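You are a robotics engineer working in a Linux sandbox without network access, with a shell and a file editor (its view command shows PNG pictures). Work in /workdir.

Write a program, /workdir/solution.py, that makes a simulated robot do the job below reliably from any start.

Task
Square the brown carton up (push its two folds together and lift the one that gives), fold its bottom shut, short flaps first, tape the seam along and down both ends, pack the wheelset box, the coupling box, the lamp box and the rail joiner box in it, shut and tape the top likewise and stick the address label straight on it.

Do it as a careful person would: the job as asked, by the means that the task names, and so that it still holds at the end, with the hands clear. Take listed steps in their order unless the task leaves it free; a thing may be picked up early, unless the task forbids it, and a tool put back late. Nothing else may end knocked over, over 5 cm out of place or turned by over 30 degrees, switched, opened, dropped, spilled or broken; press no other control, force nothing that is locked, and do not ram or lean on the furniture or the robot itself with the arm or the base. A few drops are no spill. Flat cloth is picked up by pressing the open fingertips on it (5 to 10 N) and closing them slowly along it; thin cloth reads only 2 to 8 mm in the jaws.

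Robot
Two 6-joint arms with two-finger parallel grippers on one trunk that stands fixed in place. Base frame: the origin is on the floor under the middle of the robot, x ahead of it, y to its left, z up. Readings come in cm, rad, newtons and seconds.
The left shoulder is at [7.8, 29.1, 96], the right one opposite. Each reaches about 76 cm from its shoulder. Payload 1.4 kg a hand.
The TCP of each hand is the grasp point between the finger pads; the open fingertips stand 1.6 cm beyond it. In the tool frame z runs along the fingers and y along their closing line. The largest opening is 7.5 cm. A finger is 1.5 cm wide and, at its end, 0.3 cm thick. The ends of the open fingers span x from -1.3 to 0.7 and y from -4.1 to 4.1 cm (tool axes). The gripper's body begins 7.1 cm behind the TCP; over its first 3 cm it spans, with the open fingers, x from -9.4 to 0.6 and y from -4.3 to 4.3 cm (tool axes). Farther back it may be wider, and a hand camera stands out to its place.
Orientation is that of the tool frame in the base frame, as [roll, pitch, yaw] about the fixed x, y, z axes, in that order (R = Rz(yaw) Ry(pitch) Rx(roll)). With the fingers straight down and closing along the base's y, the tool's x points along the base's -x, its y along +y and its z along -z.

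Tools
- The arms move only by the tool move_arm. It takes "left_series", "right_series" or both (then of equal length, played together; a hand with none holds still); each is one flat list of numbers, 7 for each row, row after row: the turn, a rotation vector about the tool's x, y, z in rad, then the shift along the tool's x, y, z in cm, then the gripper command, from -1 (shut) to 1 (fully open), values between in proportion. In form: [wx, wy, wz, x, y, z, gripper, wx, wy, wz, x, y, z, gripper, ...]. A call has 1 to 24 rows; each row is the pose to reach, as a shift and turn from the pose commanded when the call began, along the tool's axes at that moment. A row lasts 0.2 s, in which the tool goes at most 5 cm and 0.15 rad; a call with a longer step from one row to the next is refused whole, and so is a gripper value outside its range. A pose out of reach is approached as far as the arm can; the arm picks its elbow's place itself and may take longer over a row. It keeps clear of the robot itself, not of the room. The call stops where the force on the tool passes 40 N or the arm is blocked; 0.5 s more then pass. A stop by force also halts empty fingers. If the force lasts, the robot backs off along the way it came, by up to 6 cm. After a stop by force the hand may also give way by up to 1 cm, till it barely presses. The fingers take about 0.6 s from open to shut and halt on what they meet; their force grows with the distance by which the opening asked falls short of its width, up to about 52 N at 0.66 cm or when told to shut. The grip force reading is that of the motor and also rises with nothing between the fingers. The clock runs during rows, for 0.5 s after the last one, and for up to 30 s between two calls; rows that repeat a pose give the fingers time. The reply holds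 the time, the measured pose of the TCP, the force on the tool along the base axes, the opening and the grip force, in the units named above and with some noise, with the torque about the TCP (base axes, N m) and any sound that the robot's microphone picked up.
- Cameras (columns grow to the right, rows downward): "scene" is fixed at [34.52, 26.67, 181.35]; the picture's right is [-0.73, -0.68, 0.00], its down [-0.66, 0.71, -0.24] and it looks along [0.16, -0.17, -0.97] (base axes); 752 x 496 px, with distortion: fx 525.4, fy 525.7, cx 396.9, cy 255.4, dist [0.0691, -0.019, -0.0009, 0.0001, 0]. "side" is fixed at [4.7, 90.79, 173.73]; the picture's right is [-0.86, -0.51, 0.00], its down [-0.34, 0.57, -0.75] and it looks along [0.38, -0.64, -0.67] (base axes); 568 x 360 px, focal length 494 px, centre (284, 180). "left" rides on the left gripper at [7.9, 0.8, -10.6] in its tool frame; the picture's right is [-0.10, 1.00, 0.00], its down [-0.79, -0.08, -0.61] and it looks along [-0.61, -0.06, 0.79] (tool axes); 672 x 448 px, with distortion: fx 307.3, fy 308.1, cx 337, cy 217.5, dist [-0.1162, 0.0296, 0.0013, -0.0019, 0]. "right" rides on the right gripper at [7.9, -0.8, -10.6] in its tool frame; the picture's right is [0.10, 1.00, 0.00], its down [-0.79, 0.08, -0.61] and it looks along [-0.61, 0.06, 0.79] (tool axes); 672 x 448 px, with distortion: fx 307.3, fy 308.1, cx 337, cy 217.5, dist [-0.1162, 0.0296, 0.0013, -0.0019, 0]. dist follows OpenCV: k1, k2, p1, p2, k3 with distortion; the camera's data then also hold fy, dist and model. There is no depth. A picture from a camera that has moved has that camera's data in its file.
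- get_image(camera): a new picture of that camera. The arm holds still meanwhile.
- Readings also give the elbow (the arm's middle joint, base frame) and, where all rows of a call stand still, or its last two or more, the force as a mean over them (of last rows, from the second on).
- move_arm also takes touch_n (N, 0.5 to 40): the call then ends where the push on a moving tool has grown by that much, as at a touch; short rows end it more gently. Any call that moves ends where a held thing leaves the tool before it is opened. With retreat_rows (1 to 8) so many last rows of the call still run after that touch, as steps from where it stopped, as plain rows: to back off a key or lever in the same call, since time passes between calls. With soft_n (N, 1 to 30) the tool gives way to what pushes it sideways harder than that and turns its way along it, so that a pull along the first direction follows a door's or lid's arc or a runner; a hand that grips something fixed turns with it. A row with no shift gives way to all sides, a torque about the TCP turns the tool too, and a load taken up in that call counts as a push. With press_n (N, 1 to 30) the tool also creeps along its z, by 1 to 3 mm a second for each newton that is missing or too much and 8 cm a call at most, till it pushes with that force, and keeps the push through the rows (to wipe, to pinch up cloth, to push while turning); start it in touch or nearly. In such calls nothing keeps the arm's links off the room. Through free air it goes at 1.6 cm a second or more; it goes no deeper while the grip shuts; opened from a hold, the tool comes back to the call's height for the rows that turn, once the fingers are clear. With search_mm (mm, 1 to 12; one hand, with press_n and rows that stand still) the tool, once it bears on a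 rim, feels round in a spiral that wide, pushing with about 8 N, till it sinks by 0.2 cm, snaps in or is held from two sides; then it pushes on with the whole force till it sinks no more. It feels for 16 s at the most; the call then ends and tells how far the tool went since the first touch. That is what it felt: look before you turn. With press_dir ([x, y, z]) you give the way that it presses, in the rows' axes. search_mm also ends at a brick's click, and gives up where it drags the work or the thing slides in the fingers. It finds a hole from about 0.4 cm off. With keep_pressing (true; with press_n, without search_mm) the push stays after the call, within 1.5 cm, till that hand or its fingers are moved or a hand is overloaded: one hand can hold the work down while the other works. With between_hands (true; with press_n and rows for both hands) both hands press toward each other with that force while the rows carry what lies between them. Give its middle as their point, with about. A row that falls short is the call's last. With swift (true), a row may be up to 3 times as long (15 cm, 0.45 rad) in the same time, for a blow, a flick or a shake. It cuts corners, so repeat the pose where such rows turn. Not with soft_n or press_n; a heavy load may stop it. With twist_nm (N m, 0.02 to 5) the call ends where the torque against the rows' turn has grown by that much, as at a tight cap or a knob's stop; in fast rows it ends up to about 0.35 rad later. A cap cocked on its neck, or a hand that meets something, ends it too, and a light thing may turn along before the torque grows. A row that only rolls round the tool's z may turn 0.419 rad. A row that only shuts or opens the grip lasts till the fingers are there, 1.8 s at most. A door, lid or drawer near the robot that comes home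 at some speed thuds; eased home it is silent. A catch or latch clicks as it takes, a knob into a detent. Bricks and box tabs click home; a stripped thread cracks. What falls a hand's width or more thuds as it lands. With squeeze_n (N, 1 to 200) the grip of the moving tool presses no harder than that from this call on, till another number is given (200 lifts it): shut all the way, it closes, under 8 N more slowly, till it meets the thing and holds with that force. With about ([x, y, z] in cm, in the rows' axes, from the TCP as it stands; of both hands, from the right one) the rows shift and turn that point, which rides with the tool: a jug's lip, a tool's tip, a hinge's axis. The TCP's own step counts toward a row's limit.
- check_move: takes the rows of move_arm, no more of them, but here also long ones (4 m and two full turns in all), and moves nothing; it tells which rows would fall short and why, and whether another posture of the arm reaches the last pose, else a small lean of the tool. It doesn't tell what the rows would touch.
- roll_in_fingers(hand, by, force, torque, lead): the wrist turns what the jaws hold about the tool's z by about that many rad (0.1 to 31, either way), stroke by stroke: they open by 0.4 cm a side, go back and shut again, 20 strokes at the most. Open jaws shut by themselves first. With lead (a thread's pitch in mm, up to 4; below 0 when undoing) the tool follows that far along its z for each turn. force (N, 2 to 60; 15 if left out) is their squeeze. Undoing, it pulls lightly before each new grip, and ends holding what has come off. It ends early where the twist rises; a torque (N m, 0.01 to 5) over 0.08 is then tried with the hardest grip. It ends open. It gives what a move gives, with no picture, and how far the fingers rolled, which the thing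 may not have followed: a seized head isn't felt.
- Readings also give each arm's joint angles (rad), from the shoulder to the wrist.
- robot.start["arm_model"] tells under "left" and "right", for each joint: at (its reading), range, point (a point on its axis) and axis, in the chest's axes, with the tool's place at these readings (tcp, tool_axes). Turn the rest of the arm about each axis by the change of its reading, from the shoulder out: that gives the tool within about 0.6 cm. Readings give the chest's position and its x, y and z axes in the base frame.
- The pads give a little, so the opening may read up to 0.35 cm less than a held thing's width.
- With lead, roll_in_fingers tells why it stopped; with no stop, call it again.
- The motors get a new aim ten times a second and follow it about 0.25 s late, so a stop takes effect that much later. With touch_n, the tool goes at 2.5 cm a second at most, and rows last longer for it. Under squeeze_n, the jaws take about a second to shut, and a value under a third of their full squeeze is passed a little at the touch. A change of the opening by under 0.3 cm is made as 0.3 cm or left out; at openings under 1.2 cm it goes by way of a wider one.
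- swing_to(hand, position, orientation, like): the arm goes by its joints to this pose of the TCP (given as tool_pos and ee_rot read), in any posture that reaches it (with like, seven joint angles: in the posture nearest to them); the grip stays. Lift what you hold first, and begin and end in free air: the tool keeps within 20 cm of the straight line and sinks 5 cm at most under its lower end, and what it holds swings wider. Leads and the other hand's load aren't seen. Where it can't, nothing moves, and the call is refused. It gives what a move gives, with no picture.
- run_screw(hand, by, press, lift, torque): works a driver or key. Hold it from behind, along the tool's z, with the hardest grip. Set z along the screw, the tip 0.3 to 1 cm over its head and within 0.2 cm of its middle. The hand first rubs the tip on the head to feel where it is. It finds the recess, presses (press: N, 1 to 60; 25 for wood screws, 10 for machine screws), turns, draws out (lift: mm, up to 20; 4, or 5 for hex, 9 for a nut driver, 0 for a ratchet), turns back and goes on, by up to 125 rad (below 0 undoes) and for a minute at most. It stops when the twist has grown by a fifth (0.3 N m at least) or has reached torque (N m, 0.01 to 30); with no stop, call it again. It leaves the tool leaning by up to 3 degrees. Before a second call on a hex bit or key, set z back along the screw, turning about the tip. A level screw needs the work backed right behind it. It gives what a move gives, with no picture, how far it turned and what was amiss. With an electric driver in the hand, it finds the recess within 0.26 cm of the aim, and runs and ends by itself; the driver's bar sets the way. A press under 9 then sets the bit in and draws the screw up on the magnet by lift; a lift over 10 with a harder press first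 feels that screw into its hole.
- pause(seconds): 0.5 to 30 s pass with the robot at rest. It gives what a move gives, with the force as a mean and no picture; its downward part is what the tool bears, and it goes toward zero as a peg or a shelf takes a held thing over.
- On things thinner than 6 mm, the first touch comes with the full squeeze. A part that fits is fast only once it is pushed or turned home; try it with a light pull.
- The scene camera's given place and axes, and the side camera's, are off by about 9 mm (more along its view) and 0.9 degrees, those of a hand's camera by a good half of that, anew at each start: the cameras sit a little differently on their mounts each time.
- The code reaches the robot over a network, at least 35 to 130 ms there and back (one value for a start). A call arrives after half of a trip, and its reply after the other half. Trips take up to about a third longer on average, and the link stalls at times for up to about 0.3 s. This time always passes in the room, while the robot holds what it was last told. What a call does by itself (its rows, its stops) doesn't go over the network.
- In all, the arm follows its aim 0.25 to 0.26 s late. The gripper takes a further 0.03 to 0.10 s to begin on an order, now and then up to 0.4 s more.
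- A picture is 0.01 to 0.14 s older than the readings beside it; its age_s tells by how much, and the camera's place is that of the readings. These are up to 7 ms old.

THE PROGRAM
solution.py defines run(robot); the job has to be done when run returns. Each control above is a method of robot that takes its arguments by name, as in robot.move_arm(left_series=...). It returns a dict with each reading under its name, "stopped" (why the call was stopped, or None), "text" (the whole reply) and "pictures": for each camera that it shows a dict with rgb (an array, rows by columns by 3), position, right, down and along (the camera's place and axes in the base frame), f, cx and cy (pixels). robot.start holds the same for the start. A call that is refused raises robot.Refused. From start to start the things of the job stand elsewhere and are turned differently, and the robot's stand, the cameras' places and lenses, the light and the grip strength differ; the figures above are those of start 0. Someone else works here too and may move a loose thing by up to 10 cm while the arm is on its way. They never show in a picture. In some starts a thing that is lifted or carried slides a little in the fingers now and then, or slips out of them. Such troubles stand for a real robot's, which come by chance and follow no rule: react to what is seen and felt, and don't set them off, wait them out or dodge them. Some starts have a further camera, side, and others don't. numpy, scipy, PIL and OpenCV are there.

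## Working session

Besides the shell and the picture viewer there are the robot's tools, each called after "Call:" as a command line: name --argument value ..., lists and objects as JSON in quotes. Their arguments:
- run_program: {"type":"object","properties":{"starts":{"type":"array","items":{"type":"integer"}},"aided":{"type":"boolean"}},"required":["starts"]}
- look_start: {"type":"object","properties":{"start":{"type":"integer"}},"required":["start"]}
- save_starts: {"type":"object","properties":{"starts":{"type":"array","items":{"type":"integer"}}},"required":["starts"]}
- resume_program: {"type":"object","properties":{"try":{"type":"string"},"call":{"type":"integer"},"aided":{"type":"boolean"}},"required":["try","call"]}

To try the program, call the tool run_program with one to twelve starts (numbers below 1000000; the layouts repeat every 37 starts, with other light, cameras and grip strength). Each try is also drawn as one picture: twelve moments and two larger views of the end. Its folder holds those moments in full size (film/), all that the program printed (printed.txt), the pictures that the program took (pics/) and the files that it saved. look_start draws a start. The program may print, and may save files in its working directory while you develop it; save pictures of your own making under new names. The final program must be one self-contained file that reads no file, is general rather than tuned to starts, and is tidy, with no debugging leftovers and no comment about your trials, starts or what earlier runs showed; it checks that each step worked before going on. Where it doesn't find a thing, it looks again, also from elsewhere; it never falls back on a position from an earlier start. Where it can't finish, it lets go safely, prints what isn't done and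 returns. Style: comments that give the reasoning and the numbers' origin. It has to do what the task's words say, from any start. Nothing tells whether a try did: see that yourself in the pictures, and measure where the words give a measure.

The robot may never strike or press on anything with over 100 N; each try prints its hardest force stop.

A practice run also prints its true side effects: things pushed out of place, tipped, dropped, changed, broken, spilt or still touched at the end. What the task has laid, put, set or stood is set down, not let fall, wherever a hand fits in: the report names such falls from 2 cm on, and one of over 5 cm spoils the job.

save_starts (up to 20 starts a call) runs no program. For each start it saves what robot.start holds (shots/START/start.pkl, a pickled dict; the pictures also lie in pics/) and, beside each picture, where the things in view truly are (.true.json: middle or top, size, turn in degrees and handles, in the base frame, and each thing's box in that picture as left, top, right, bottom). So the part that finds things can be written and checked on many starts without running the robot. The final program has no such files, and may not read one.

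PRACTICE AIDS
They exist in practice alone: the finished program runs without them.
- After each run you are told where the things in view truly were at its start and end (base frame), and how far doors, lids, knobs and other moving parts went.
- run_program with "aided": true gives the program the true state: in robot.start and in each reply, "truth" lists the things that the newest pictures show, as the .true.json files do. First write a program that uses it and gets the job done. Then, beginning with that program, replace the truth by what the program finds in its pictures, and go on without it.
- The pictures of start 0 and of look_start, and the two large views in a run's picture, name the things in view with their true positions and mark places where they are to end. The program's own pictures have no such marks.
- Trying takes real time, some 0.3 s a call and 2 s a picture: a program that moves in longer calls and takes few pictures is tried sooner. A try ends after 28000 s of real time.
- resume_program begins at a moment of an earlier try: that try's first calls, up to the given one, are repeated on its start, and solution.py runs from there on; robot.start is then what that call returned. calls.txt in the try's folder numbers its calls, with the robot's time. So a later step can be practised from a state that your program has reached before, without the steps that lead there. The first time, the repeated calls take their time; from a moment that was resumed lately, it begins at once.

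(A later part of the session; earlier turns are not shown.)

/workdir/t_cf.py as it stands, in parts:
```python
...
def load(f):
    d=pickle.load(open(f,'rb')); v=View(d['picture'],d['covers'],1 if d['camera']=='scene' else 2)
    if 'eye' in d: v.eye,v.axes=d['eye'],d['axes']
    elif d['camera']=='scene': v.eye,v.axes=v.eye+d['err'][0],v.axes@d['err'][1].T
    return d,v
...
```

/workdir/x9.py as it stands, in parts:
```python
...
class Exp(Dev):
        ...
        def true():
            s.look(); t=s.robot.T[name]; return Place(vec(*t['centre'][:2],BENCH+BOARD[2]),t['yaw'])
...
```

```bash
cd /workdir && cat src/c_rig.py src/e_calib.py
```

```text
# ---------------------------------------------------------------------------------------
# Moving the hands
# ---------------------------------------------------------------------------------------

WIDE = 7.5          # the largest opening
NOTHING = vec(0, 0, 0)

# A waypoint: where the hand's working point is to be, the tool's axes, the force that the
# point is to exert there, and the opening (None leaves it as it is).
Goal = namedtuple("Goal", "p R push gap", defaults=(NOTHING, None))


class Hand:
    def __init__(self, name, side):
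        self.name, self.side = name, side
        self.arm = Arm(side)      # as it truly is, once it has been calibrated
        self.nominal = Arm(side)  # as the robot takes it to be
        self.gap = WIDE           # the opening last asked for
        self.point = NOTHING      # the working point, in the tool's axes from the fingertips
        self.source = None        # where it took a box from
        self.take(None, (), None)

    def take(self, name, cargo, refuge, weight=(NOTHING, NOTHING)):
        """Cargo is the thing as balls; the refuge a goal where it is out of the way."""
        self.holds, self.cargo, self.refuge, self.weight = name, cargo, refuge, weight

    def let_go(self):
        self.take(None, (), None)
        self.work_with(NOTHING)

    def read(self, reply):
        R = Rotation.from_euler("xyz", reply[self.name + "_ee_rot"]).as_matrix()
        self.reading = vec(*reply[self.name + "_tool_pos"]) + TIP * R[:, 2], R
        self.joints = self.nominal.inverse(*self.reading)[0]
        self.tip, self.R = self.arm.forward(self.joints)[:2]
        self.width = reply[self.name + "_gripper_width"]

    def correct(self, errors):
        self.arm = Arm(self.side, errors)
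        self.tip, self.R = self.arm.forward(self.joints)[:2]
        self.goal = Goal(self.p, self.R)

    @property
    def p(self):
        """Where the working point is, by the readings."""
        return self.tip + self.R @ self.point

    def restart(self):
        """The robot takes the measured pose as its new command after a stop."""
        self.command = self.reading
        self.goal = Goal(self.p, self.R)

    def recover_command(self):
        """A hand that was bearing on something springs away after a stop, so its reading
        was not its command. In free air the two agree, but for some millimetres."""
        p, R = self.command_for(Goal(self.p, self.R))
        if length(p - self.command[0]) > 0.6 or length(rotvec(R.T @ self.command[1])) > 0.035:
            self.command, self.goal = (p, R), Goal(self.p, self.R)

    def joints_for(self, goal):
        return self.arm.inverse(goal.p - goal.R @ self.point, goal.R)

    def work_with(self, point):
        self.goal = self.goal._replace(p=self.goal.p + self.goal.R @ (point - self.point))
        self.point = point

    def command_for(self, goal):
        joints, room = self.joints_for(goal)
        if room < -0.15:
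            raise Snag(f"the {self.name} hand can't reach {goal.p.round()}")
        return self.nominal.forward(self.arm.brace(joints, [self.weight, (self.point, -goal.push)]))[:2]

    def bulk(self, joints, gap=None):
        return self.arm.bulk(joints, self.gap if gap is None else gap, self.cargo)

    def eases(self, goals, blocks, cargo=()):
        """For a table of goals: 1 where the arm has 8 degrees of room in its joints and 1.5 cm
        of air; less as it gets tight, below 0 where it doesn't work."""
        joints, room = self.joints_for(goals)
        ease = np.minimum(np.degrees(room) / 8, 1)
        for some in np.array_split(np.flatnonzero(ease > -1), len(ease) // 150 + 1):
            middles, radii = self.arm.bulk(joints[some], goals.gap, cargo)
            ease[some] = np.minimum(ease[some], (distances(middles, blocks) - radii[:, None]).min((1, 2)) / 1.5)
        return ease

    def covers(self):
        """Blocks that stand for this arm where it may hide something from a camera."""
        links = self.arm.forward(self.joints)[2]
        upper = np.linspace(self.arm.turret, links[0], 5)
        parts = [((-4.4, 0, -11), (5.5, 5.5, 3)), ((-4.4, 0, -18), (3.6, 3.6, 4)),
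                 ((5.5, 0, -13.2), (5.2, 2, 2))]
        for y in (-self.width / 2 - 0.5, self.width / 2 + 0.5):
            parts += [((-1.5, y, -1.5), (2.5, 0.7, 1.7)), ((-3.5, y, -5.5), (4.5, 1.5, 2.5))]
        return ([Block(self.tip + self.R @ middle, self.R, vec(*half)) for middle, half in parts]
                + [Block(p, LEVEL, vec(3.8, 3.8, 3.8)) for p in (*links, *upper)])


class Rig:
    """The two arms, and what they have to keep clear of."""

    def __init__(self, robot):
        self.robot = robot
        self.left, self.right = self.hands = Hand("left", 1), Hand("right", -1)
        self.obstacles = {}
        self.heard = Counter()
        self.read(robot.start)
        for hand in self.hands:
            hand.restart()

    def read(self, reply):
        for hand in self.hands:
            hand.read(reply)
        for sounds in re.findall(r"heard: (.*)", reply["text"]):
            self.heard.update(re.findall(r"\w+", sounds))

    def other(self, hand):
        return self.right if hand is self.left else self.left

    def blocks(self, without=()):
        return [b for name, group in self.obstacles.items() if name not in without for b in group]

    def pause(self, seconds):
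        self.read(self.robot.pause(seconds=seconds))

    def send(self, goals, **options):
        """Plays one row for each goal."""
        rows = {hand: [] for hand in goals}
        last = {hand: hand.command for hand in goals}
        for step in zip(*goals.values()):
            ahead = {hand: hand.command_for(goal) for hand, goal in zip(goals, step)}
            # Bracing can lengthen a row beyond the 5 cm and 0.15 rad allowed.
            parts = max(int(max(length(ahead[h][0] - last[h][0]) / 4.6,
                                length(rotvec(last[h][1].T @ ahead[h][1])) / 0.145)) + 1 for h in goals)
            for hand, goal in zip(goals, step):
                (p0, R0), (p1, R1) = last[hand], ahead[hand]
                rows[hand] += [(p0 + (p1 - p0) * share, blend(R0, R1, share), goal)
                               for share in np.arange(1, parts + 1) / parts]
            last = ahead
        for first in range(0, len(next(iter(rows.values()))), 24):
            series = {}
            for hand in goals:
                p0, R0 = hand.command
                series[hand.name + "_series"] = [
                    float(number) for p, R, goal in rows[hand][first:first + 24]
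                    for number in (*rotvec(R0.T @ R), *((p - TIP * R[:, 2] - p0) @ R0 + TIP * Z),
                                   np.clip(2 * goal.gap / WIDE - 1, -1, 1))]
            reply = self.robot.move_arm(**series, **options)
            self.read(reply)
            for hand in goals:
                p, R, hand.goal = rows[hand][first:first + 24][-1]
                hand.command, hand.gap = (p, R), hand.goal.gap
            if reply["stopped"]:
                for hand in self.hands:
                    hand.restart()
                raise Snag("a move was stopped: " + reply["stopped"][:60])
            short = [hand for hand in goals if re.search(
                rf"^{hand.name}.*(out of reach|would meet)", reply["text"], re.MULTILINE)]
            for hand in short:
                hand.restart()
            if short:
                raise Snag(f"the {short[0].name} hand fell short of its pose")

    def move(self, paths, step=1.5, **options):
        """Takes the hands together through their goals, along straight lines of step cm a row."""
        goals = {hand: [hand.goal._replace(gap=hand.gap)] for hand in paths}
        for targets in zip(*paths.values()):
            starts = [goals[hand][-1] for hand in paths]
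            # The force changes by 3 N a row at the most, so that it doesn't come as a blow.
            count = max(int(max(length(b.p - a.p) / step, length(b.push - a.push) / 3,
                                length(rotvec(a.R.T @ b.R)) / min(0.08 * step, 0.13))) + 1
                        for a, b in zip(starts, targets))
            for hand, a, b in zip(paths, starts, targets):
                gap = a.gap if b.gap is None else b.gap
                goals[hand] += [Goal(a.p + (b.p - a.p) * share, blend(a.R, b.R, share),
                                     a.push + (b.push - a.push) * share, a.gap + (gap - a.gap) * share)
                                for share in np.arange(1, count + 1) / count]
        self.send({hand: rows[1:] for hand, rows in goals.items()}, **options)

    def go(self, hand, *goals, **options):
        self.move({hand: goals}, **options)

    def shift(self, hand, *offsets, **options):
        """Moves the hand by these offsets from its last goal, and lets its push go."""
        p, R = hand.goal[:2]
        self.go(hand, *[Goal(p + offset, R) for offset in offsets], **options)

    def grip(self, hand, gap, **options):
        self.send({hand: [hand.goal._replace(gap=gap)] * 3}, **options)

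    def settle(self, hand, goal, within=0.1):
        """Goes to a goal in free air and takes out what the joints' friction leaves over."""
        self.go(hand, goal, step=1)
        for _ in range(2):
            if length(goal.p - hand.p) > within:
                self.go(hand, goal._replace(p=hand.goal.p + 0.8 * (goal.p - hand.p)))

    def feel(self, goals, before=1.0, beyond=2.0, stride=0.4):
        """Edges the hands along their pushes till they meet something near their goals, and
        leaves them bearing on it. Gives how much farther off it was, averaged over the hands.

        The force reading is swamped by friction, but a hand that stops following is plain.
        """
        ways = {hand: goal.push / length(goal.push) for hand, goal in goals.items()}

        def at(depth):
            return {hand: [goal._replace(p=goal.p + ways[hand] * depth, push=NOTHING)]
                    for hand, goal in goals.items()}

        def reached():
            return np.mean([(hand.p - goal.p) @ ways[hand] for hand, goal in goals.items()])

        # The run-up turns the joints' friction the way it will act from here on.
        self.move({hand: far + at(-before)[hand] for hand, far in at(-before - 1).items()}, step=0.8)
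        last = reached()
        lag = np.clip(-before - last, 0, 0.4)
        for depth in np.arange(stride - before, beyond, stride):
            self.move(at(depth))
            if reached() - last < 0.45 * stride:
                offset = reached() + lag
                self.move({hand: [goal._replace(p=goal.p + ways[hand] * offset)]
                           for hand, goal in goals.items()})
                return offset
            last = reached()
        raise Snag("nothing was felt where it should be")

    def travel(self, goals):
        """Takes the hands to their goals, one after the other, clear of everything known."""
        if not self.try_travel(goals):
            raise Snag("there is no way for " + " and ".join(
                f"the {hand.name} hand to {goal.p.round()}" for hand, goal in goals.items()))

    def try_travel(self, goals):
        # 2.5 cm cover the arm's errors and cut corners with ease, 1.2 cm will just do.
        for margin, order in product((2.5, 1.2), permutations(goals)):
            routes = self.routes({hand: goals[hand] for hand in order}, margin)
            if routes:
                for hand, rows in routes.items():
                    self.send({hand: rows})
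                return True
        return False

    def routes(self, goals, margin):
        postures = {hand: hand.joints for hand in self.hands}
        routes = {}
        for hand, goal in goals.items():
            gap = hand.gap if goal.gap is None else goal.gap
            end, room = hand.joints_for(goal)
            if room < -0.04:
                return None
            other = self.other(hand).bulk(postures[self.other(hand)])
            # The robot itself stops an arm that comes within 1 cm of the other one.
            route = air_between(hand.arm.bulk(end, gap), other) > 1 and find_route(
                postures[hand], end, partial(hand.bulk, gap=max(gap, hand.width)), self.blocks(), other, margin)
            if not route:
                return None
            postures[hand] = end
            # Rows as long as a row may be, evenly spaced along the route.
            joints = np.vstack([np.linspace(a, b, 40) for a, b in zip(route, route[1:])])
            tips, axes, _ = hand.arm.forward(joints)
            turns = length(rotvec(np.swapaxes(axes[:-1], 1, 2) @ axes[1:]))
            way = np.cumsum([0, *np.maximum(length(np.diff(tips, axis=0)) / 4, turns / 0.13) + 1e-9])
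            marks = np.linspace(0, way[-1], int(way[-1]) + 2)[1:]
            tips, axes, _ = hand.arm.forward(np.column_stack([np.interp(marks, way, q) for q in joints.T]))
            routes[hand] = [Goal(tip + R @ hand.point, R, NOTHING, gap) for tip, R in zip(tips, axes)]
        return routes

    def ease(self, hand, goals, without=()):
        """How easy the hardest of these goals is. The bench is left to the goals themselves."""
        table = Goal(np.array([g.p for g in goals]), np.array([g.R for g in goals]),
                     gap=hand.gap if goals[0].gap is None else goals[0].gap)
        return hand.eases(table, self.blocks(("bench", *without)), hand.cargo).min()

    def choose(self, hand, styles, goals_of, without=(), enough=1):
        """The first style of doing something that is easy enough for the arm, or else the easiest."""
        best = None, -np.inf
        for style in styles:
            ease = self.ease(hand, goals_of(style), without)
            if ease >= enough:
                return style
            best = max(best, (style, ease), key=lambda pair: pair[1])
        return best[0]


# ---------------------------------------------------------------------------------------
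# Calibrating. The joints' zeros are off by up to 5 degrees, the cameras by up to one.
# The things on the bench have known sizes and heights, and all three cameras see them:
# least squares finds the errors with which all the pictures agree.
# ---------------------------------------------------------------------------------------

def spreads(shift, angle):
    return np.append([shift] * 3, [np.radians(angle)] * 3)


class Calibration:
    """Errors holds what is wrong with each camera, arm, hand picture and thing's place;
    scales holds how much is usual. A sight gives a view as it is under some errors."""

    def __init__(self, hands, things, scene):
        self.things, self.tips = things, []
        self.scales = {"scene": spreads(0.6, 0.55), **{name: vec(3, 3, 3) for name in things}}
        for hand in hands:
            self.scales[hand.name] = np.append(np.radians((0.6, 0.6, 0.6, 3, 2, 3)), (0.2, 0.1, 0.1))
            self.scales[hand.name, "camera"] = spreads(0.35, 0.35)
        self.errors = {name: 0 * scale for name, scale in self.scales.items()}
        self.sights = [lambda errors: scene.moved(errors["scene"])]

    def place(self, name, errors):
        place, (x, y, yaw) = self.things[name][1], errors[name]
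        return Place(place.p + (x, y, 0), place.yaw + yaw)

    def edges(self, view):
        """The bits of edge that a view should show: for each thing, their starts and ends."""
        bits = {}
        for name, (shape, _) in self.things.items():
            place = self.place(name, self.errors)
            points, tangents = np.vstack(shape.points), np.vstack(shape.tangents)
            world = points @ place.R.T + place.p
            keep = (~hidden(points, place.local(view.eye), shape.blocks) & view.shows(world)
                    & ((world - view.eye) @ view.axes[2] > 5))
            bits[name] = np.array([points, points + 0.3 * tangents])[:, keep]
        return bits

    def placed(self, bits, errors):
        places = {name: self.place(name, errors) for name in bits}
        return np.concatenate([bits[name] @ place.R.T + place.p for name, place in places.items()], 1)

    def add_fingertips(self, view, hand):
        """From a scene picture. The fingers are told by being grey and new since the first
        picture, as their brightness depends on the light."""
        first = self.sights[0](self.errors)
        change = cv2.GaussianBlur(np.log((view.rgb + 15.0) / (first.rgb + 15.0)), (0, 0), 0.8)
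        finger = np.clip(np.abs(change).max(-1) * 5 - 0.5, 0, 1) * np.clip((0.4 - view.saturation) * 6, 0, 1)
        view.colours.update(finger=finger, beside=1 - finger)
        place, score = view.find(fingertip_shape(hand, view), Place(hand.tip, 0), 4.5, 0)
        if score > 0.8:
            self.tips.append((hand, hand.joints, view.pixels(place.p)))

    def add_hand_picture(self, view, hand):
        """The joints' play moves each picture a little more. To begin with, it takes up the
        whole turn that brings the things' edges onto those in the picture."""
        key, joints = len(self.sights), hand.joints
        self.scales[key] = spreads(0.12, 0.3)
        self.errors[key] = np.zeros(6)

        def sight(errors):
            arm = Arm(hand.side, errors[hand.name])
            return arm.carry(view, joints, errors[hand.name, "camera"]).moved(errors[key])

        def score(play):
            uv, _, direction = guess.moved(play).traces(*bits)
            return sample(guess.spread(2), uv, direction).mean()

        guess = sight(self.errors)
        bits = self.placed(self.edges(guess), self.errors)
        if bits.shape[1] > 100:
            turns = np.stack(np.meshgrid(both_ways(8, 1), both_ways(8, 1), both_ways(8, 2)), -1).reshape(-1, 3)
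            self.errors[key] = max(np.pad(np.radians(turns) @ guess.axes, ((0, 0), (3, 0))), key=score)
        self.sights.append(sight)

    def edge_misses(self, sight, reach):
        """Looks across each bit of edge for the picture's edge. Gives a function that tells,
        for any errors, by how much the two miss each other."""
        view = sight(self.errors)
        bits = self.edges(view)
        uv, normals, direction = view.traces(*self.placed(bits, self.errors))
        offsets = both_ways(reach, 0.25)[:, None]
        values = sample(view.edges, uv + offsets[..., None] * normals, direction) - 0.1 * (offsets / reach) ** 2
        offsets = offsets[values.argmax(0)]
        found = uv + offsets * normals
        # Neighbouring bits share their errors, so each counts as if it were 3 pixels off.
        # One that lies far off has likely found another edge.
        weights = np.clip(values.max(0) / 0.4, 0, 1) / 3 / np.hypot(1, 2.5 * offsets[:, 0] / reach)
        return lambda errors: weights * (
            (sight(errors).pixels(self.placed(bits, errors)[0]) - found) * normals).sum(1)

    def tip_misses(self, errors):
        view = self.sights[0](errors)
        return np.ravel([view.pixels(Arm(hand.side, errors[hand.name]).forward(joints)[0]) - pixel
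                         for hand, joints, pixel in self.tips])

    def solve(self):
        scales = np.concatenate(list(self.scales.values()))
        cuts = np.cumsum([len(scale) for scale in self.scales.values()])[:-1]
        plays = 6 * (len(self.sights) - 1)

        def unpacked(x):
            return dict(zip(self.scales, np.split(x * scales, cuts)))

        def misses(x):
            errors = unpacked(x)
            return np.concatenate([x] + [term(errors) for term in terms])

        x = np.concatenate(list(self.errors.values())) / scales
        for reach, patience in zip((4, 4, 3, 3, 3, 2, 2, 2), (30, 10, 5, 3, 2, 2, 2, 2)):
            terms = [self.edge_misses(sight, reach) for sight in self.sights] + [self.tip_misses]
            now = misses(x)
            slopes = np.array([misses(x + 0.01 * step) - now for step in np.eye(len(x))]).T / 0.01
            # A match that stays far off is likely false, and counts less and less.
            weights = 1 / np.hypot(1, now / patience)
            weights[:len(x) - plays] = 1
            x = x - np.linalg.lstsq(slopes * weights[:, None], now * weights, rcond=None)[0]
            self.errors = unpacked(x)
```

```bash
cd /workdir && cat src/d_vision.py
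```

```text
# ---------------------------------------------------------------------------------------
# Seeing: a thing is found by laying its outline and colours over the picture
# ---------------------------------------------------------------------------------------

# Hue (degrees) of each colour, and how far it may stray under a colour cast.
HUES = {"red": (0, 16), "orange": (31, 12), "yellow": (50, 14), "green": (140, 45),
        "blue": (218, 22)}
DIRECTIONS = 12   # edges are sorted into so many directions


class Shape:
    """What a thing looks like in its own axes: solid blocks, edges and coloured spots."""

    def __init__(self):
        self.blocks, self.points, self.tangents, self.spots = [], [], [], {}

    def edge(self, start, end, spacing=0.7):
        count = int(length(end - start) / spacing) + 1
        shares = (np.arange(count)[:, None] + 0.5) / count
        self.points.append(start + (end - start) * shares)
        self.tangents.append(np.tile((end - start) / length(end - start), (count, 1)))

    def outline(self, corners, spacing=0.7):
        for start, end in zip(corners, np.roll(corners, 1, axis=0)):
            self.edge(start, end, spacing)

    def ring(self, middle, radius):
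        self.outline([middle + radius * vec(cos(a), sin(a), 0) for a in range(0, 360, 12)])

    def sheet(self, corner, a, b, open_start=False, open_end=False):
        """A rectangle of card that spans a and b from its corner. An end that runs on into
        the next sheet is open: it shows no edge."""
        self.edge(corner, corner + b)
        self.edge(corner + a, corner + a + b)
        for start, is_open in ((corner, open_start), (corner + b, open_end)):
            if not is_open:
                self.edge(start, start + a)
        u, v = a / length(a), b / length(b)
        self.blocks.append(Block(corner + (a + b) / 2, np.column_stack([u, v, np.cross(u, v)]),
                                 vec(length(a), length(b), 0.03) / 2))

    def cuboid(self, middle, size, spacing=0.7):
        half = vec(*size) / 2
        top = middle + half * np.array([(1, 1, 1), (1, -1, 1), (-1, -1, 1), (-1, 1, 1)])
        self.outline(top, spacing)
        self.outline(top - Z * size[2], spacing)
        for corner in top:
            self.edge(corner, corner - Z * size[2], spacing)
        self.blocks.append(Block(vec(*middle), LEVEL, half))

    def paint(self, colour, xs, ys, zs):
        grid = np.stack(np.meshgrid(xs, ys, zs), -1).reshape(-1, 3)
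        self.spots[colour] = np.vstack([self.spots.get(colour, grid[:0]), grid])


def hidden(points, eye, blocks, slack=0.25):
    """Which points have a block between them and the eye, not counting one they lie on."""
    if not blocks:
        return np.zeros(len(points), bool)
    start, halves = in_blocks(points, blocks)
    ray = in_blocks(eye, blocks)[0] - start
    distance = length(ray)
    ray /= distance[..., None]
    ray[np.abs(ray) < 1e-6] = 1e-6
    a, b = (-halves - start) / ray, (halves - start) / ray
    enters, leaves = np.minimum(a, b).max(-1), np.maximum(a, b).min(-1)
    return ((leaves > np.maximum(enters, slack)) & (leaves < distance)).any(-1)


class View:
    """One picture, freed of distortion, with maps of its edges and colours."""

    def __init__(self, picture, covers=(), shrink=1):
        self.eye = vec(*picture["position"])
        self.axes = np.array([picture[name] for name in ("right", "down", "along")], float)
        self.focal = vec(picture["f"], picture.get("fy", picture["f"])) / shrink
        self.centre = (vec(picture["cx"], picture["cy"]) + 0.5) / shrink - 0.5
        self.covers = list(covers)
        lens = np.vstack([np.column_stack([np.diag(self.focal), self.centre]), Z])
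        distortion = vec(*picture.get("dist", [0] * 5))
        rgb = cv2.resize(picture["rgb"], None, fx=1 / shrink, fy=1 / shrink, interpolation=cv2.INTER_AREA)
        filled = cv2.undistort(np.ones(rgb.shape[:2], np.float32), lens, distortion)
        self.filled = cv2.erode(filled, np.ones((7, 7)), borderValue=0)
        self.rgb = rgb = cv2.undistort(rgb, lens, distortion)
        self.hue, self.saturation, self.value = cv2.split(
            cv2.cvtColor(cv2.GaussianBlur(rgb, (0, 0), 0.8).astype(np.float32) / 255,
                         cv2.COLOR_RGB2HSV))

        # Logarithms make an edge as strong in shadow as in light. Card on wood differs
        # more in tint than in brightness, so the two tints count double.
        red, green, blue = cv2.split(np.log(rgb.astype(np.float32) + 15))
        layers = [cv2.GaussianBlur(layer, (0, 0), blur) for layer, blur in (
            ((red + green + blue) / 3, 0.7), (2 * (red - green), 1.2), (2 * (green - blue), 1.2))]
        slopes = np.array([np.gradient(layer) for layer in layers])
        across = [np.sqrt(((slopes[:, 0] * float(cos(a)) - slopes[:, 1] * float(sin(a))) ** 2).sum(0))
                  for a in np.arange(DIRECTIONS) * 180 / DIRECTIONS]
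        # An edge changes the picture across itself but not along itself. A step of 2 % a
        # pixel counts half, so that faint card edges weigh nearly as much as black on white.
        excess = [np.maximum(across[k] - across[k - DIRECTIONS // 2], 0) for k in range(DIRECTIONS)]
        self.edges = np.array([cv2.GaussianBlur(e / (e + 0.02), (0, 0), 0.7) for e in excess])
        # Where the edges lie amid others, as in print, a match says little.
        self.edges -= np.array([cv2.blur(e, (11, 11)) for e in self.edges]) * 0.5
        # A cut edge shows its flutes, a pattern that changes the picture in every direction.
        busy = np.min([cv2.GaussianBlur(slope, (0, 0), 1.3) for slope in across], 0)
        busy = np.maximum(busy - 1.2 * np.median(busy), 0)
        self.colours = {"flutes": busy / (busy + 0.015)}

    def moved(self, error):
        """The same picture from a camera that is shifted and turned by these six numbers."""
        view = copy.copy(self)
        view.eye, view.axes = self.eye + error[:3], self.axes @ turn(error[3:]).T
        return view

    def colour(self, name):
        """From 0 to 1: how well each pixel has this colour."""
        if name not in self.colours:
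            saturation, value = self.saturation, self.value
            if name == "white":
                match = np.clip((0.35 - saturation) * 6, 0, 1) * np.clip((value - 0.4) * 5, 0, 1)
            elif name == "dark":
                match = np.clip((0.45 - value) * 5, 0, 1) * np.clip((0.6 - saturation) * 5, 0, 1)
            elif name == "card":
                match = (np.abs(self.hue - 31) < 16) * np.clip(saturation * 8 - 1.6, 0, 1)
            elif name == "slot":   # a thin line that is darker than both its sides
                depth = cv2.morphologyEx(np.log(value + 0.05), cv2.MORPH_BLACKHAT, np.ones((7, 7)))
                match = np.clip(cv2.dilate(depth, np.ones((3, 3))) * 6 - 0.3, 0, 1)
            elif name == "tape":   # of the wood's hue, but stronger
                match = (np.abs(self.hue - 31) < 14) * np.clip(saturation * 7 - 3.8, 0, 1)
            elif name == "steel":
                match = np.clip((0.25 - saturation) * 8, 0, 1)
            elif name == "slate":
                match = (np.abs(self.hue - 205) < 45) * np.clip(saturation * 8, 0, 1)
            else:
                hue, stray = HUES[name]
                match = (np.exp(-(fold_angle(self.hue - hue) / stray) ** 2)
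                         * np.clip(saturation / 0.7, 0, 1))
            self.colours[name] = match.astype(np.float32)
        return self.colours[name]

    def odds(self, name):
        """What each pixel says for a thing of this colour. Where it may be covered, a pixel
        says nothing against it."""
        if (name, "odds") not in self.colours:
            rows, columns = self.filled.shape
            grid = np.stack(np.meshgrid(np.arange(2, columns, 4), np.arange(2, rows, 4)), -1)
            covered = hidden(self.eye + 150 * self.rays(grid.reshape(-1, 2)), self.eye, self.covers)
            covered = cv2.resize(covered.reshape(grid.shape[:2]).astype(np.float32), (columns, rows))
            self.colours[name, "odds"] = np.maximum(self.colour(name) - 0.35, covered - 1) * self.filled
        return self.colours[name, "odds"]

    def rays(self, pixels):
        return np.column_stack([(pixels - self.centre) / self.focal, np.ones(len(pixels))]) @ self.axes

    def pixels(self, points):
        local = (points - self.eye) @ self.axes.T
        return local[..., :2] / np.maximum(local[..., 2:], 1) * self.focal + self.centre

    def traces(self, points, ahead):
        """For bits of edge from points to ahead: their pixels, normals and directions."""
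        uv = self.pixels(points)
        run = self.pixels(ahead) - uv
        angle = np.arctan2(run[..., 1], run[..., 0])
        return (uv, np.stack([-np.sin(angle), np.cos(angle)], -1),
                np.round(angle / np.pi * DIRECTIONS).astype(int) % DIRECTIONS)

    def shows(self, points):
        inside = sample(self.filled[None], self.pixels(points), 0) > 0.9
        return inside & ~hidden(points, self.eye, self.covers)

    def readings(self, shape, places, spread=0):
        """What the maps show on the shape's edges, and then on its spots of each colour, at
        each of the places (rows of x, y, z, yaw); with each, which points are in view.

        What is hidden is worked out at the first place, so the others must lie near it.
        With a spread, an edge may be that many pixels off.
        """
        c, s = cos(places[:, 3:]), sin(places[:, 3:])
        eye = Place(places[0, :3], places[0, 3]).local(self.eye)

        def placed(points):
            x, y, z = points.T
            return np.stack([c * x - s * y, s * x + c * y, z + 0 * c], -1) + places[:, None, :3]

        points, tangents = np.vstack(shape.points), np.vstack(shape.tangents)
        keep = ~hidden(points, eye, shape.blocks)
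        points, ahead = placed(points[keep]), placed(points[keep] + tangents[keep] * 0.3)
        uv, _, direction = self.traces(points, ahead)
        yield sample(self.spread(spread), uv, direction), self.shows(points[0])
        for name, spots in shape.spots.items():
            spots = placed(spots[~hidden(spots, eye, shape.blocks)])
            yield sample(self.colour(name)[None], self.pixels(spots), 0), self.shows(spots[0])

    def match(self, shape, places, spread=0):
        """How well the shape fits at each of the places. What is covered counts a little
        against a place, or a sliver would fit best."""
        edges, *tints = [(values * clear).sum(-1) / (clear.sum() + 0.15 * (~clear).sum() + 1e-6)
                         for values, clear in self.readings(shape, places, spread)]
        return edges + 0.5 * sum(tints) / max(len(tints), 1)

    def evidence(self, shape, place, faint=0.15):
        """For choosing between shapes. It is summed, not averaged: each edge or spot that
        is there counts for a shape, and each that is missing or faint counts against it."""
        edges, *tints = self.readings(shape, np.array([[*place.p, place.yaw]]))
        return (edges[0][0] - faint) @ edges[1] + sum(2 * (values[0] - 0.4) @ clear for values, clear in tints)

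    def spread(self, reach):
        if reach not in self.colours:
            patch = np.ones((2 * reach + 1,) * 2, np.uint8)
            self.colours[reach] = np.array([cv2.dilate(e, patch) for e in self.edges])
        return self.colours[reach]

    def polish(self, shape, place, step=0.5):
        """Climbs from a place to the best fit nearby; gives that place and its score."""
        radius = length(np.vstack(shape.points)[:, :2]).mean()
        moves = np.array([(x, y, 0, np.degrees(a / radius))
                          for x in (0, -1, 1) for y in (0, -1, 1) for a in (0, -1, 1)])
        best = np.append(place.p, place.yaw)
        while step > 0.04:
            scores = self.match(shape, best + moves * step)
            best = best + moves[scores.argmax()] * step
            step *= 0.5 if scores.argmax() == 0 else 0.9
        return Place(best[:3], best[3]), scores.max()

    def find(self, shape, guess, reach, swing):
        """The best fit within reach (cm in x and y) and swing (degrees) of a guess."""
        radius = length(np.vstack(shape.points)[:, :2]).mean()
        # A grid whose nearest node is at most three pixels off, tile by tile.
        step = 5 * length(guess.p - self.eye) / self.focal[0]
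        yaws = guess.yaw + both_ways(swing, np.degrees(step / radius))
        tile = np.stack(np.meshgrid(*[both_ways(3 * step, step)] * 2, [0]), -1).reshape(-1, 3)
        leads, reach = [], np.broadcast_to(reach, 2) + step / 2
        for x in both_ways(reach[0] + 3 * step, 7 * step):
            for y in both_ways(reach[1] + 3 * step, 7 * step):
                nodes = [node for node in tile + (x, y, 0) if (np.abs(node[:2]) < reach + 1e-3).all()]
                for sector in np.array_split(np.sort(yaws), int(swing / 20) + 1):
                    sector = sector[np.argsort(np.abs(sector - sector.mean()))]
                    places = np.array([(*guess.p + node, yaw) for yaw in sector for node in nodes])
                    scores = self.match(shape, places, spread=2)
                    leads.append((scores.max(), places[scores.argmax()]))
        leads.sort(key=lambda lead: -lead[0])
        fits = [self.polish(shape, Place(row[:3], row[3]), step / 2) for _, row in leads[:5]]
        return max(fits, key=lambda fit: fit[1])

    def confirms(self, shape, place, enough, within):
        """Whether the thing is still at its place, and fits nowhere near much better."""
        near, score = self.polish(shape, place)
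        best, best_score = self.find(shape, place, 12, 5)
        return (score > enough and length(near.p - place.p) < within
                and (length(best.p - place.p) < within or best_score < 1.15 * score))


def both_ways(reach, step):
    """0, then steps to either side as far as reach."""
    count = int(reach / step + 1e-6)
    return np.array(sorted(range(-count, count + 1), key=abs)) * step


def sample(maps, uv, layer):
    """Values of the maps between their pixels."""
    uv = np.clip(uv, 0, vec(*maps.shape[:0:-1]) - 1.001)
    (u, v), (s, t) = np.moveaxis(uv.astype(int), -1, 0), np.moveaxis(uv % 1, -1, 0)
    return ((maps[layer, v, u] * (1 - s) + maps[layer, v, u + 1] * s) * (1 - t)
            + (maps[layer, v + 1, u] * (1 - s) + maps[layer, v + 1, u + 1] * s) * t)


def box_shape(name, size):
    """A small box about the middle of its foot. White print covers the middle of its top."""
    colour, (long, wide, high) = BOXES[name][0], size
    shape = Shape()
    shape.cuboid(Z * high / 2, (long, wide, high), spacing=0.4)
    along, across = np.linspace(-0.43, 0.43, 7) * long, np.linspace(-0.4, 0.4, 5) * wide
    shape.paint(colour, along, across[[0, -1]], high)
    shape.paint(colour, along[[0, -1]], across, high)
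    return shape


def board_shape():
    shape = Shape()
    x, y = BOARD[0] / 2, BOARD[1] / 2
    shape.outline([vec(x, y, 0), vec(x, -y, 0), vec(-x, -y, 0), vec(-x, y, 0)], spacing=1.5)
    shape.paint("slate", np.linspace(1 - x, x - 1, 15), (1 - y, y - 1), 0)
    shape.paint("slate", (1 - x, x - 1), np.linspace(1 - y, y - 1, 7), 0)
    return shape


def label_shape(on_feeder):
    """The label about its middle, the overhanging end toward -x."""
    shape = Shape()
    x, y = LABEL[0] / 2, LABEL[1] / 2
    shape.outline([vec(x, y, 0), vec(x, -y, 0), vec(-x, -y, 0), vec(-x, y, 0)], spacing=0.4)
    shape.paint("white", np.linspace(0.4 - x, x - 0.4, 9), (0.4 - y, y - 0.4), 0)
    if on_feeder:
        shape.paint("dark", np.linspace(-2, 7.5, 6), (-5, 5), 0)
        shape.paint("dark", (6.6, 7.7), np.linspace(-4, 4, 5), 0)
    return shape


def flat_shape():
    """The flat carton about the middle of its lower long wall; from above only the left
    and the back wall show, with their flaps and the slots between them."""
    shape = Shape()
    left, crease, right = HALF_Y, HALF_Y - 2 * HALF_X, -HALF_Y - 2 * HALF_X
    shape.outline([vec(OPEN, left, 0.9), vec(OPEN, right, 0.9),
                   vec(-OPEN, right, 0.9), vec(-OPEN, left, 0.9)])
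    shape.edge(vec(-OPEN, crease, 1.2), vec(OPEN, crease, 1.2))
    for x in (-LONG_HINGE, LONG_HINGE):
        shape.edge(vec(x, left, 1.2), vec(x, right, 1.2), spacing=2)
    shape.paint("slot", np.outer((-1, 1), np.linspace(5.2, 11.2, 8)).ravel(), crease, 1.0)
    shape.paint("card", np.linspace(1 - OPEN, OPEN - 1, 8), np.linspace(right + 1, left - 1, 10), 1.0)
    return shape


def fingertip_shape(hand, view):
    """The outline of the last 3 cm of the shut fingers, drawn at the height of their tips."""
    points = np.array([(x, y * thick, -back) for y in (-1, 1) for x, thick, back in (
        (0.4, 0.3, 0.3), (-1.1, 0.2, 0.3), (0.4, 0.7, 3.3), (-4.1, 0.3, 3.3))])
    rays = hand.tip + points @ hand.R.T - view.eye
    level = view.eye - hand.tip + rays * (hand.tip - view.eye)[2] / rays[:, 2:]
    hull = cv2.convexHull(level[:, :2].astype(np.float32), returnPoints=False)[:, 0]
    shape = Shape()
    for a, b in zip(hull, np.roll(hull, 1)):
        if max(points[a, 2], points[b, 2]) > -3:
            shape.edge(level[a], level[b], spacing=0.2)
    # The finger has a recess of the same shape; only its outline has no finger beside it.
    rim = np.vstack(shape.points)
    outward = np.cross(np.vstack(shape.tangents), Z)
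    outward *= np.sign((outward * (rim - level.mean(0))).sum(1))[:, None]
    shape.spots = {"finger": rim - 0.4 * outward, "beside": rim + 0.5 * outward}
    return shape


class Carton(namedtuple("Carton", "place lying foot_shut shear near far left right taped",
                        defaults=(0, 0, 0, 0, 0, ()))):
    """The opened carton. Its place is the middle of its walls. The end that is worked on
    next is up, or faces the robot while it lies; the other end is its foot. Shear is how
    many degrees its corners are out of square, the far (or upper) wall to the left.
    The next four are how far the flaps of the working end are folded, and taped names
    the stretches of its seam that are."""

    def grounded(self):
        """The same, with its middle at the height that the bench gives it."""
        height = MID_X * cos(self.shear) + CARD / 2 if self.lying else SHUT if self.foot_shut else OPEN
        return self._replace(place=self.place._replace(p=vec(*self.place.p[:2], BENCH + height)))

    def shape(self):
        shape = Shape()
        across, along, up = (ry(-90) if self.lying else LEVEL).T
        slant = across * cos(self.shear) + along * sin(self.shear)
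        walls = ((-slant * MID_X, along * MID_Y, LONG_HINGE, self.near),
                 (slant * MID_X, along * MID_Y, LONG_HINGE, self.far),
                 (along * MID_Y, slant * MID_X, SHORT_HINGE, self.left),
                 (-along * MID_Y, slant * MID_X, SHORT_HINGE, self.right))
        rims = []
        for middle, half, hinge, fold in walls:
            inward = np.cross(up, half) / length(half)
            inward *= -np.sign(inward @ middle)
            foot = hinge if self.foot_shut else hinge + FLAP
            shape.sheet(middle - half - up * foot, 2 * half, up * (foot + hinge), open_end=abs(fold) < 25)
            flap = FLAP * (up * cos(fold) + inward * sin(fold))
            shape.sheet(middle - half * 0.97 + up * hinge, 1.94 * half, flap, open_start=True, open_end="seam" in self.taped)
            if flap[2] > 2:
                rims.append(middle + up * hinge + flap + half * np.linspace(-0.9, 0.9, 15)[:, None])
        if rims:
            shape.spots["flutes"] = np.vstack(rims)
        for x in (-TAPE / 2, TAPE / 2) if "seam" in self.taped else ():
            shape.edge(vec(x, -END, SHUT), vec(x, END, SHUT))
        return shape

    def block(self):
        flaps = min(self.near, self.far, self.left, self.right)
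        top, foot = SHUT + FLAP * max(cos(flaps), 0), SHUT if self.foot_shut else OPEN
        long = 2 * (END + MID_X * abs(sin(self.shear)))
        if self.lying:
            return block(self.place, ((foot - top) / 2, 0, 0), (top + foot, long, 2 * MID_X + CARD))
        return block(self.place, (0, 0, (top - foot) / 2), (2 * MID_X + CARD, long, top + foot))

    def mended(self, view):
        """The same, moved by the little that makes it fit the view."""
        place = view.polish(self.shape(), self.place)[0]
        return self if place.differs(self.place, 2.5, 5) else self._replace(place=place)

    def limits(self, name):
        """Left alone, a flap springs back but doesn't fold any further. A short flap stays
        down under a long one."""
        if name == "shear":
            return -75, 45
        if self.lying:
            return 0, 0
        held = name in ("left", "right") and max(self.near, self.far) > 25
        return 70 if held else -45, min(getattr(self, name) + 20, 93)

    def bent(self, name, angle):
        """The same with one angle changed. The upper wall, which shows best, stays put."""
        shift = MID_X * (sin(self.shear) - sin(angle)) if self.lying and name == "shear" else 0
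        return self._replace(place=Place(self.place.at(0, shift, 0), self.place.yaw), **{name: angle}).grounded()

    def with_angles(self, view, unknown):
        """Tries the unknown angles in turn, and mends the place after each round."""
        # The rim of a lying carton's shadow would pass for the foot of a wall.
        carton, faint = self, 0.38 if self.lying else 0.15
        for steps in both_ways(100, 5), both_ways(6, 2):
            for name in unknown:
                low, high = self.limits(name)
                angles = [a for a in getattr(carton, name) + steps if low <= a <= high]
                carton = max([carton] + [carton.bent(name, a) for a in angles],
                             key=lambda c: view.evidence(c.shape(), c.place, faint))
            carton = carton._replace(place=view.polish(carton.shape(), carton.place)[0])
        return carton

    def fit(self, view, unknown):
        """The carton as the view shows it, and the score."""
        fits = [view.polish(self.shape(), self.place), view.find(self.shape(), self.place, 12, 35)]
        place = fits[int(fits[1][1] > 1.05 * fits[0][1])][0]
        carton = self._replace(place=place)
        if unknown and not self.taped:
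            # From above, a flap's lean can pass for a shift of the whole, so both are tried.
            shifts = ([(0, 0)] + [(1.2, 0), (-1.2, 0)] * ("far" in unknown)
                      + [(0, 1.2), (0, -1.2)] * ("left" in unknown))
            carton = max((self._replace(place=Place(place.at(x, y, 0), place.yaw)).with_angles(view, unknown)
                          for x, y in shifts), key=lambda c: view.evidence(c.shape(), c.place))
        return carton, view.polish(carton.shape(), carton.place)[1]
```

```bash
cd /workdir && grep -l "not to be seen\|not everything is in view\|not to be found" runs/09[0-9]*/log.txt runs/08[0-9]*/log.txt 2>/dev/null; cat solution_dev.py; python3 - <<'E'
import json,glob,numpy as np
rows={}
for s in range(37):
    for f in glob.glob(f'shots/{s}/pics/*.true.json'):
        d=json.load(open(f))
        d=d if isinstance(d,list) else d.get('things',d)
        for t in (d if isinstance(d,list) else d.values()):
            if isinstance(t,dict) and 'gun' in str(t.get('name','')):
                rows[s]=(t.get('handles'),t.get('centre'),t.get('turn_deg',t.get('turn')))
for s,r in rows.items(): print(s,r)
E
```

```text
runs/096_start3/log.txt
import sys; sys.path.insert(0,'/workdir')
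import dev
def run(robot): dev.go(robot)
5 ([[37.0, 34.7, 82.9]], [46.3, 36.6, 82.9], None)
20 ([[41.8, 33.8, 82.9]], [51.0, 36.2, 82.9], None)
25 ([[47.0, 29.5, 82.9]], [56.4, 31.2, 82.9], None)
29 ([[42.1, 40.9, 82.9]], [51.6, 41.4, 82.9], None)
32 ([[36.6, 35.8, 82.9]], [46.0, 37.5, 82.9], None)
```

```bash
cd /workdir && cat dev.py | head -150; cat src/e_gun.py | head -60
```

```text
"""Development harness: checkpoints, truth comparison, optional truth override."""
import os, sys, pickle, time, traceback, numpy as np
import core
from core import *
np.set_printoptions(precision=1,suppress=True,linewidth=200)
class Tap:
    "counts calls, keeps the newest truth"
    def __init__(s,robot): s.r=robot; s.start=robot.start; s.n=0; s.T={}; s.fresh={}; s.t=robot.start.get('t',0); s.last=robot.start; s.take(robot.start)
    def take(s,r):
        t=r.get('truth')
        if t is not None:
            things={x['name'].replace('brown carton ',''):x for x in (t.get('things',[]) if isinstance(t,dict) else t)}
            s.T.update(things); s.fresh=things
        if 'left_tool_pos' in r: s.last=r; s.t=r['t']
    def __getattr__(s,k):
        f=getattr(s.r,k)
        if k=='Refused': return f
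        def call(**kw):
            r=f(**kw); s.n+=1; s.take(r)
            if k=='get_image': s.pic=r['pictures'][kw['camera']]
            else:
                odd=[l[:110] for l in r['text'].split('\n') if not l.startswith(('t:','left_','right_','chest','heard: rip','heard: snap','stops so far')) and 'joints allow' not in l and l.strip()]
                if odd: print('   !!',s.n,odd)
            return r
        return call
def true_carton(T,like):
    "Carton from the listed parts, in the attitude of `like`"
    ang=lambda n:T[n]['now'] if n in T else None
    th=next((T[n]['now'] for n in('left wall','right wall') if n in T),None)
    if th is None: th=180-T['back wall']['now'] if 'back wall' in T else 90
    u,v,w=Y,Z,X; d=-u*cos(th)+v*sin(th); P=[];W=[]
    mids={'front':-d*MID_X,'back':d*MID_X,'left':u*MID_Y,'right':-u*MID_Y}
    for k,m in mids.items():
        n='brown carton' if k=='front' else k+' wall'
        if n in T: P.append(m); W.append(T[n]['centre'])
        for e,sg in(('bottom',-1),('top',1)):
            n=f'{k} {e} flap'
            if n in T: P.append(m+w*sg*(4.6 if k in('front','back') else 4.25)); W.append(T[n]['pivot'])
    if len(P)<3: return None
    P,W=np.array(P),np.array(W,float); R=Rotation.align_vectors(W-W.mean(0),P-P.mean(0))[0].as_matrix(); c=W.mean(0)-R@P.mean(0)
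    yaw=bearing(R@u)-90; Q=rz(yaw); own=Q@ry(-90) if like.lying else Q
    e='top' if like.foot_shut else 'bottom'; sg=1 if e=='top' else -1
    tilt=np.degrees(np.arccos(np.clip((R@w*sg)@own[:,2],-1,1))); bk=(R@v)@own[:,0]>0
    f=lambda k,old:T.get(f'{k} {e} flap',{'now':np.nan})['now']
    return Carton(Place(c,yaw),like.lying,like.foot_shut,(th-90)*(1 if bk else -1),f('front' if bk else 'back',like.near),f('back' if bk else 'front',like.far),f('left',like.left),f('right',like.right)),tilt
def brief(c): return '%s %.0f s%.0f n%.0f f%.0f l%.0f r%.0f'%(c.place.p,c.place.yaw,*c[3:8])
TRUE={'board':'spares board','label':'address label','gun':'red tape gun','flat carton':'brown carton'}
class Dev(Job):
    override=False; verbose=True
    def look(s,camera='scene'):
        v=super().look(camera); r=s.robot
        pickle.dump(dict(n=r.n,camera=camera,picture=r.pic,truth=r.fresh,covers=v.covers,eye=v.eye,axes=v.axes,errors=s.errors,joints={h.name:h.joints for h in s.rig.hands},carton=s.carton,places=dict(s.places),stage=getattr(s,'stage',''),by=traceback.extract_stack()[-2].name,
                         hands={h.name:(h.tip,h.R,h.width) for h in s.rig.hands}),open('look_%03d.pkl'%r.n,'wb'))
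        return v
    def calibrate(s,scene):
        super().calibrate(scene); T=s.robot.T; E=[]
        for k,p in s.places.items():
            t=T.get(TRUE.get(k,k))
            if t: E.append((p.p-(t['handles'][0] if k=='gun' else t['centre']))[:2])
        print('   calibrated: things off',np.mean(E,0),'sd',np.std(E,0),'zeros',*[np.degrees(s.errors[h][:6]).round().astype(int) for h in('left','right')])
    def gun_offset(s):
        r=super().gun_offset(); print('    gun offset',r[0].round(2).tolist(),'%.2f'%r[1]); return r
    def see_label(s,seat,up=0):
        r=super().see_label(seat,up); t=s.robot.fresh.get('address label')
        print('## label',s.robot.n,r and (seat.local(r.p)[:2],round(r.yaw-seat.yaw,1)),'true',t and (seat.local(vec(*t['centre'])),round(float(fold_angle(t['yaw']-seat.yaw,90)),1),t['tilt'])); return r
    def draw_box(s,name,ease):
        p=s.places[name]; super().draw_box(name,ease); print('## drew',s.robot.n,name,p.p[:2],round(p.yaw),'->',s.places[name].p[:2],round(s.places[name].yaw),'ease %.1f'%ease(s.places[name]))
    def find_box(s,name):
        n=s.robot.n; super().find_box(name); t=s.robot.T.get(name)
        print('   find_box',name,'calls',s.robot.n-n,'err',(s.places[name].p-t['centre'])[:2])
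    def drag_gun(s,gun): r=super().drag_gun(gun); print('## drag',s.robot.n,r); return r
    def topple_gun(s,gun): r=super().topple_gun(gun); print('## topple',s.robot.n,r); return r
    def hold_gun(s,grip):
        if traceback.extract_stack()[-2].name=='carry_gun': print('## carry',s.robot.n,'grip',grip.p,grip.R[:,2],'width',s.left.width)
        super().hold_gun(grip)
    def clear_hands(s): print('   snag at call',s.robot.n); super().clear_hands()
    def note(s,name,place):
        super().note(name,place); t=s.robot.fresh.get(TRUE.get(name,name))
        if t and s.verbose and traceback.extract_stack()[-2].name=='spot':
            p=t['handles'][0] if name=='gun' else t['centre']; print('   ',name,place.p[:2],round(place.yaw),'err',(place.p-p)[:2])
    def see_carton(s,*unknown):
        like=s.carton
        try: super().see_carton(*unknown); like=s.carton
        except Snag as e:
            if not s.override: raise
            print('   VISION',e)
        t=true_carton(s.robot.fresh,like)
        if t:
            print('   ',s.robot.n,'true',brief(t[0]),'tilt %.0f'%t[1],'| err',(s.carton.place.p-t[0].place.p)[:2],'%.0f'%(s.carton.place.yaw-t[0].place.yaw),*['%s%+.0f'%(k[0],getattr(s.carton,k)-getattr(t[0],k)) for k in unknown])
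            if s.override:
                if t[1]>12: raise Snag('wrong attitude')
                if s.carton.place.differs(t[0].grounded().place,.8,3): s.note_carton(s.carton._replace(place=t[0].place))
                s.note_carton(s.carton._replace(**{k:getattr(t[0],k) for k in unknown if np.isfinite(getattr(t[0],k))}))
LOG=[]
def _send(rig,goals,_orig=Rig.send,**kw):
    h0=Counter(rig.heard)
    try: return _orig(rig,goals,**kw)
    finally:
        tap=rig.robot
        if isinstance(tap,Tap):
            by=[f for f in traceback.extract_stack()[:-1] if f.name not in('move','go','shift','grip','follow','fold','stroke','squeeze','settle')]
            rec=dict(n=tap.n,by=f'{by[-1].name}:{by[-1].lineno}',heard=dict(rig.heard-h0),T=dict(tap.fresh),t=tap.t,carton=getattr(rig,'job',None) and rig.job.carton,
                hands={h.name[0]:dict(goal=goals[h][-1] if h in goals else None,p=h.p,R=h.R,tip=h.tip,cmd=h.command,w=h.width,F=vec(*tap.last[h.name+'_ft_force'])) for h in rig.hands})
            with open('trace.pkl','ab') as f: pickle.dump(rec,f)
Rig.send=_send
def key(r): return np.r_[r['t']*.2,r['left_tool_pos'],r['right_tool_pos']]
class Log:
    "everything goes to log.txt; only snags reach the tool's reply"
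    def __init__(s): s.f=open('log.txt','w'); s.out=sys.stdout; s.line=''; s.stage=''
    def write(s,t):
        s.f.write(t); s.f.flush(); s.line+=t
        while '\n' in s.line:
            l,s.line=s.line.split('\n',1)
            if l.startswith('['): s.stage=l.split(']')[0]+']'
            if l.startswith(('Once','FAILED','end','While','##')): s.out.write(s.stage+' '+l.replace('Once more, since ','').replace('np.float64','').replace('array','')[:220]+'\n')
    def flush(s): pass
def go(robot,*a,**k):
    sys.stdout=log=Log()
    try: go_(robot,*a,**k)
    finally: sys.stdout=log.out
def go_(robot,cls=Dev,until=None,first=None):
    tap=Tap(robot); job=cls(tap); k0=0; t0=time.time()
    if robot.start['t']>0:
        f=min(os.listdir('/workdir/ck'),key=lambda f:length(vec(*map(float,f[:-4].split('_')))-key(robot.start))-1e-10*(os.path.getmtime('/workdir/ck/'+f)-1.79e9))
        k0,tap.n,d=pickle.load(open('/workdir/ck/'+f,'rb')); d['robot']=d['rig'].robot=tap; job.__dict__.update(d)
    job.rig.job=job; JOB[:]=[job]
    for h in job.rig.hands:
        if not hasattr(h,'holds'): h.take(None,(),None)
    for k,(name,step) in enumerate(job.steps()):
        if k<k0: continue
        if k==until: break
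        if k>k0:
            job.rig.pause(.5); job.rig.robot=job.rig.job=None; d={a:b for a,b in job.__dict__.items() if a!='robot'}
            pickle.dump((k,tap.n,d),open('/workdir/ck/'+'_'.join('%.2f'%x for x in key(tap.last))+'.pkl','wb')); job.rig.robot=tap; job.rig.job=job
        print(f'[{k}] call {tap.n} t{tap.t:.0f} {name}'); job.stage=name
        try: job.attempt(step) if hasattr(job,'attempt') else step()
        except Exception as e:
            print('FAILED at call',tap.n,repr(e),[f'{f.name}:{f.lineno}' for f in traceback.extract_tb(e.__traceback__)[1:]])
            if hasattr(job,'give_up'): job.give_up()
            traceback.print_exc(file=sys.stdout); job.look(); job.look('left'); job.look('right')
            t=job.carton and true_carton(tap.T,job.carton)
            if t: print('true',brief(t[0]),t[1])
            break
    print('end call',tap.n,'t',tap.t,'real %.0f s'%(time.time()-t0))
def att(g): return '%s ypr %s'%(g.at(GUN_MIDDLE),Rotation.from_matrix(g.R).as_euler('ZYX',degrees=True).round().astype(int))
def _gun_note(f):
    def g(views,*a,**k):
        r=f(views,*a,**k)
        fr=[x for x in traceback.extract_stack() if x.name in('fetch_gun','carry_gun')]
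        if fr and traceback.extract_stack()[-2].name!='find_gun' and r[0] is not None:


# ---------------------------------------------------------------------------------------
# The tape gun. Its axes start on the bench under the middle of its handle as it lies on
# its side plate: x toward its nose, z toward the open side of the roll.
# ---------------------------------------------------------------------------------------

HANDLE = vec(0, 0, 2.9)         # its middle
HUB = vec(13, 2.45, 2.9)        # the middle of the roll
ROLLER = vec(23.5, -3.3, 3.15)  # the middle of the tape on the roller
ROLL_RADIUS, ROLLER_RADIUS = 5.5, 1.25
GUN_MIDDLE, GUN_WEIGHT = vec(11.5, 0, 2.4), 4.3   # its centre of mass, from the torque on the wrist
GUN_BALLS = np.array([(x, 0, 2.9, 2) for x in (-5, -1, 3)]
                     + [(13 + 4 * cos(a), 2.45 + 4 * sin(a), z, 1.6) for a in range(0, 360, 45) for z in (1.5, 4.3)]
                     + [(x, y, z, 1.4) for x, y in ((23.5, -3.3), (21, -1), (19, -2.5)) for z in (1.4, 4.4)])
GUN_CORNERS = np.array(list(product((-6.5, 6.5), (-1.1, 1.1), (1.2, 4.6)))
                       + [(x + radius * cos(a), y + radius * sin(a), z) for a in range(0, 360, 30) for z in (0, 5.5)
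                          for (x, y, _), radius in ((HUB, ROLL_RADIUS), (ROLLER, ROLLER_RADIUS))])


class Pose(namedtuple("Pose", "p R")):
    """Origin and axes of a thing in any attitude; or of many, along the leading axes."""

    def at(self, *points):
        """Where a point of the thing is, or a table of them."""
        points = np.squeeze(points)
        return points @ np.swapaxes(self.R, -1, -2) + (self.p if points.ndim == 1 else self.p[..., None, :])

    def then(self, inner):
        """The pose that inner is in this one's axes."""
        return Pose(self.p + (self.R @ inner.p[..., None])[..., 0], self.R @ inner.R)

    def inverse(self):
        back = np.swapaxes(self.R, -1, -2)
        return Pose(-(back @ self.p[..., None])[..., 0], back)

    def pick(self, which):
        return Pose(self.p[which], self.R[which])


def on_bench(gun):
    """The same poses, raised or lowered till the gun touches the bench."""
    return gun._replace(p=gun.p + (BENCH - gun.at(GUN_CORNERS)[..., 2].min(-1))[..., None] * Z)


def gun_blocks(gun):
    """Handle, plate, the roll as three blocks, and the nose."""
    parts = ((HANDLE, (13, 2.2, 3.4)), ((10, 1, 0.6), (10, 5.4, 1.2)), (HUB, (11, 4.6, 5.6)), (HUB, (4.6, 11, 5.6)),
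             (HUB, (8.6, 8.6, 5.6)), ((21.3, -1.3, 2.9), (7, 6.6, 5.6)))
    return [Block(gun.at(middle), gun.R, vec(*size) / 2) for middle, size in parts]


def gun_grips():
    """The hand's poses in the gun's axes: from all round, across the handle either way, or
    across the roll."""
    grips = []
    for middle, closing, depth in ((HANDLE + 3.5 * X, Y, 1.6), (HANDLE + 3.5 * X, Z, 1.3), (HANDLE, Y, 1.6),
                                   (HANDLE, Z, 1.3), (HUB, Z, -2.5)):
        for angle, y in product(np.radians(range(0, 360, 15)), (closing, -closing)):
            z = turn(closing * angle) @ X
```

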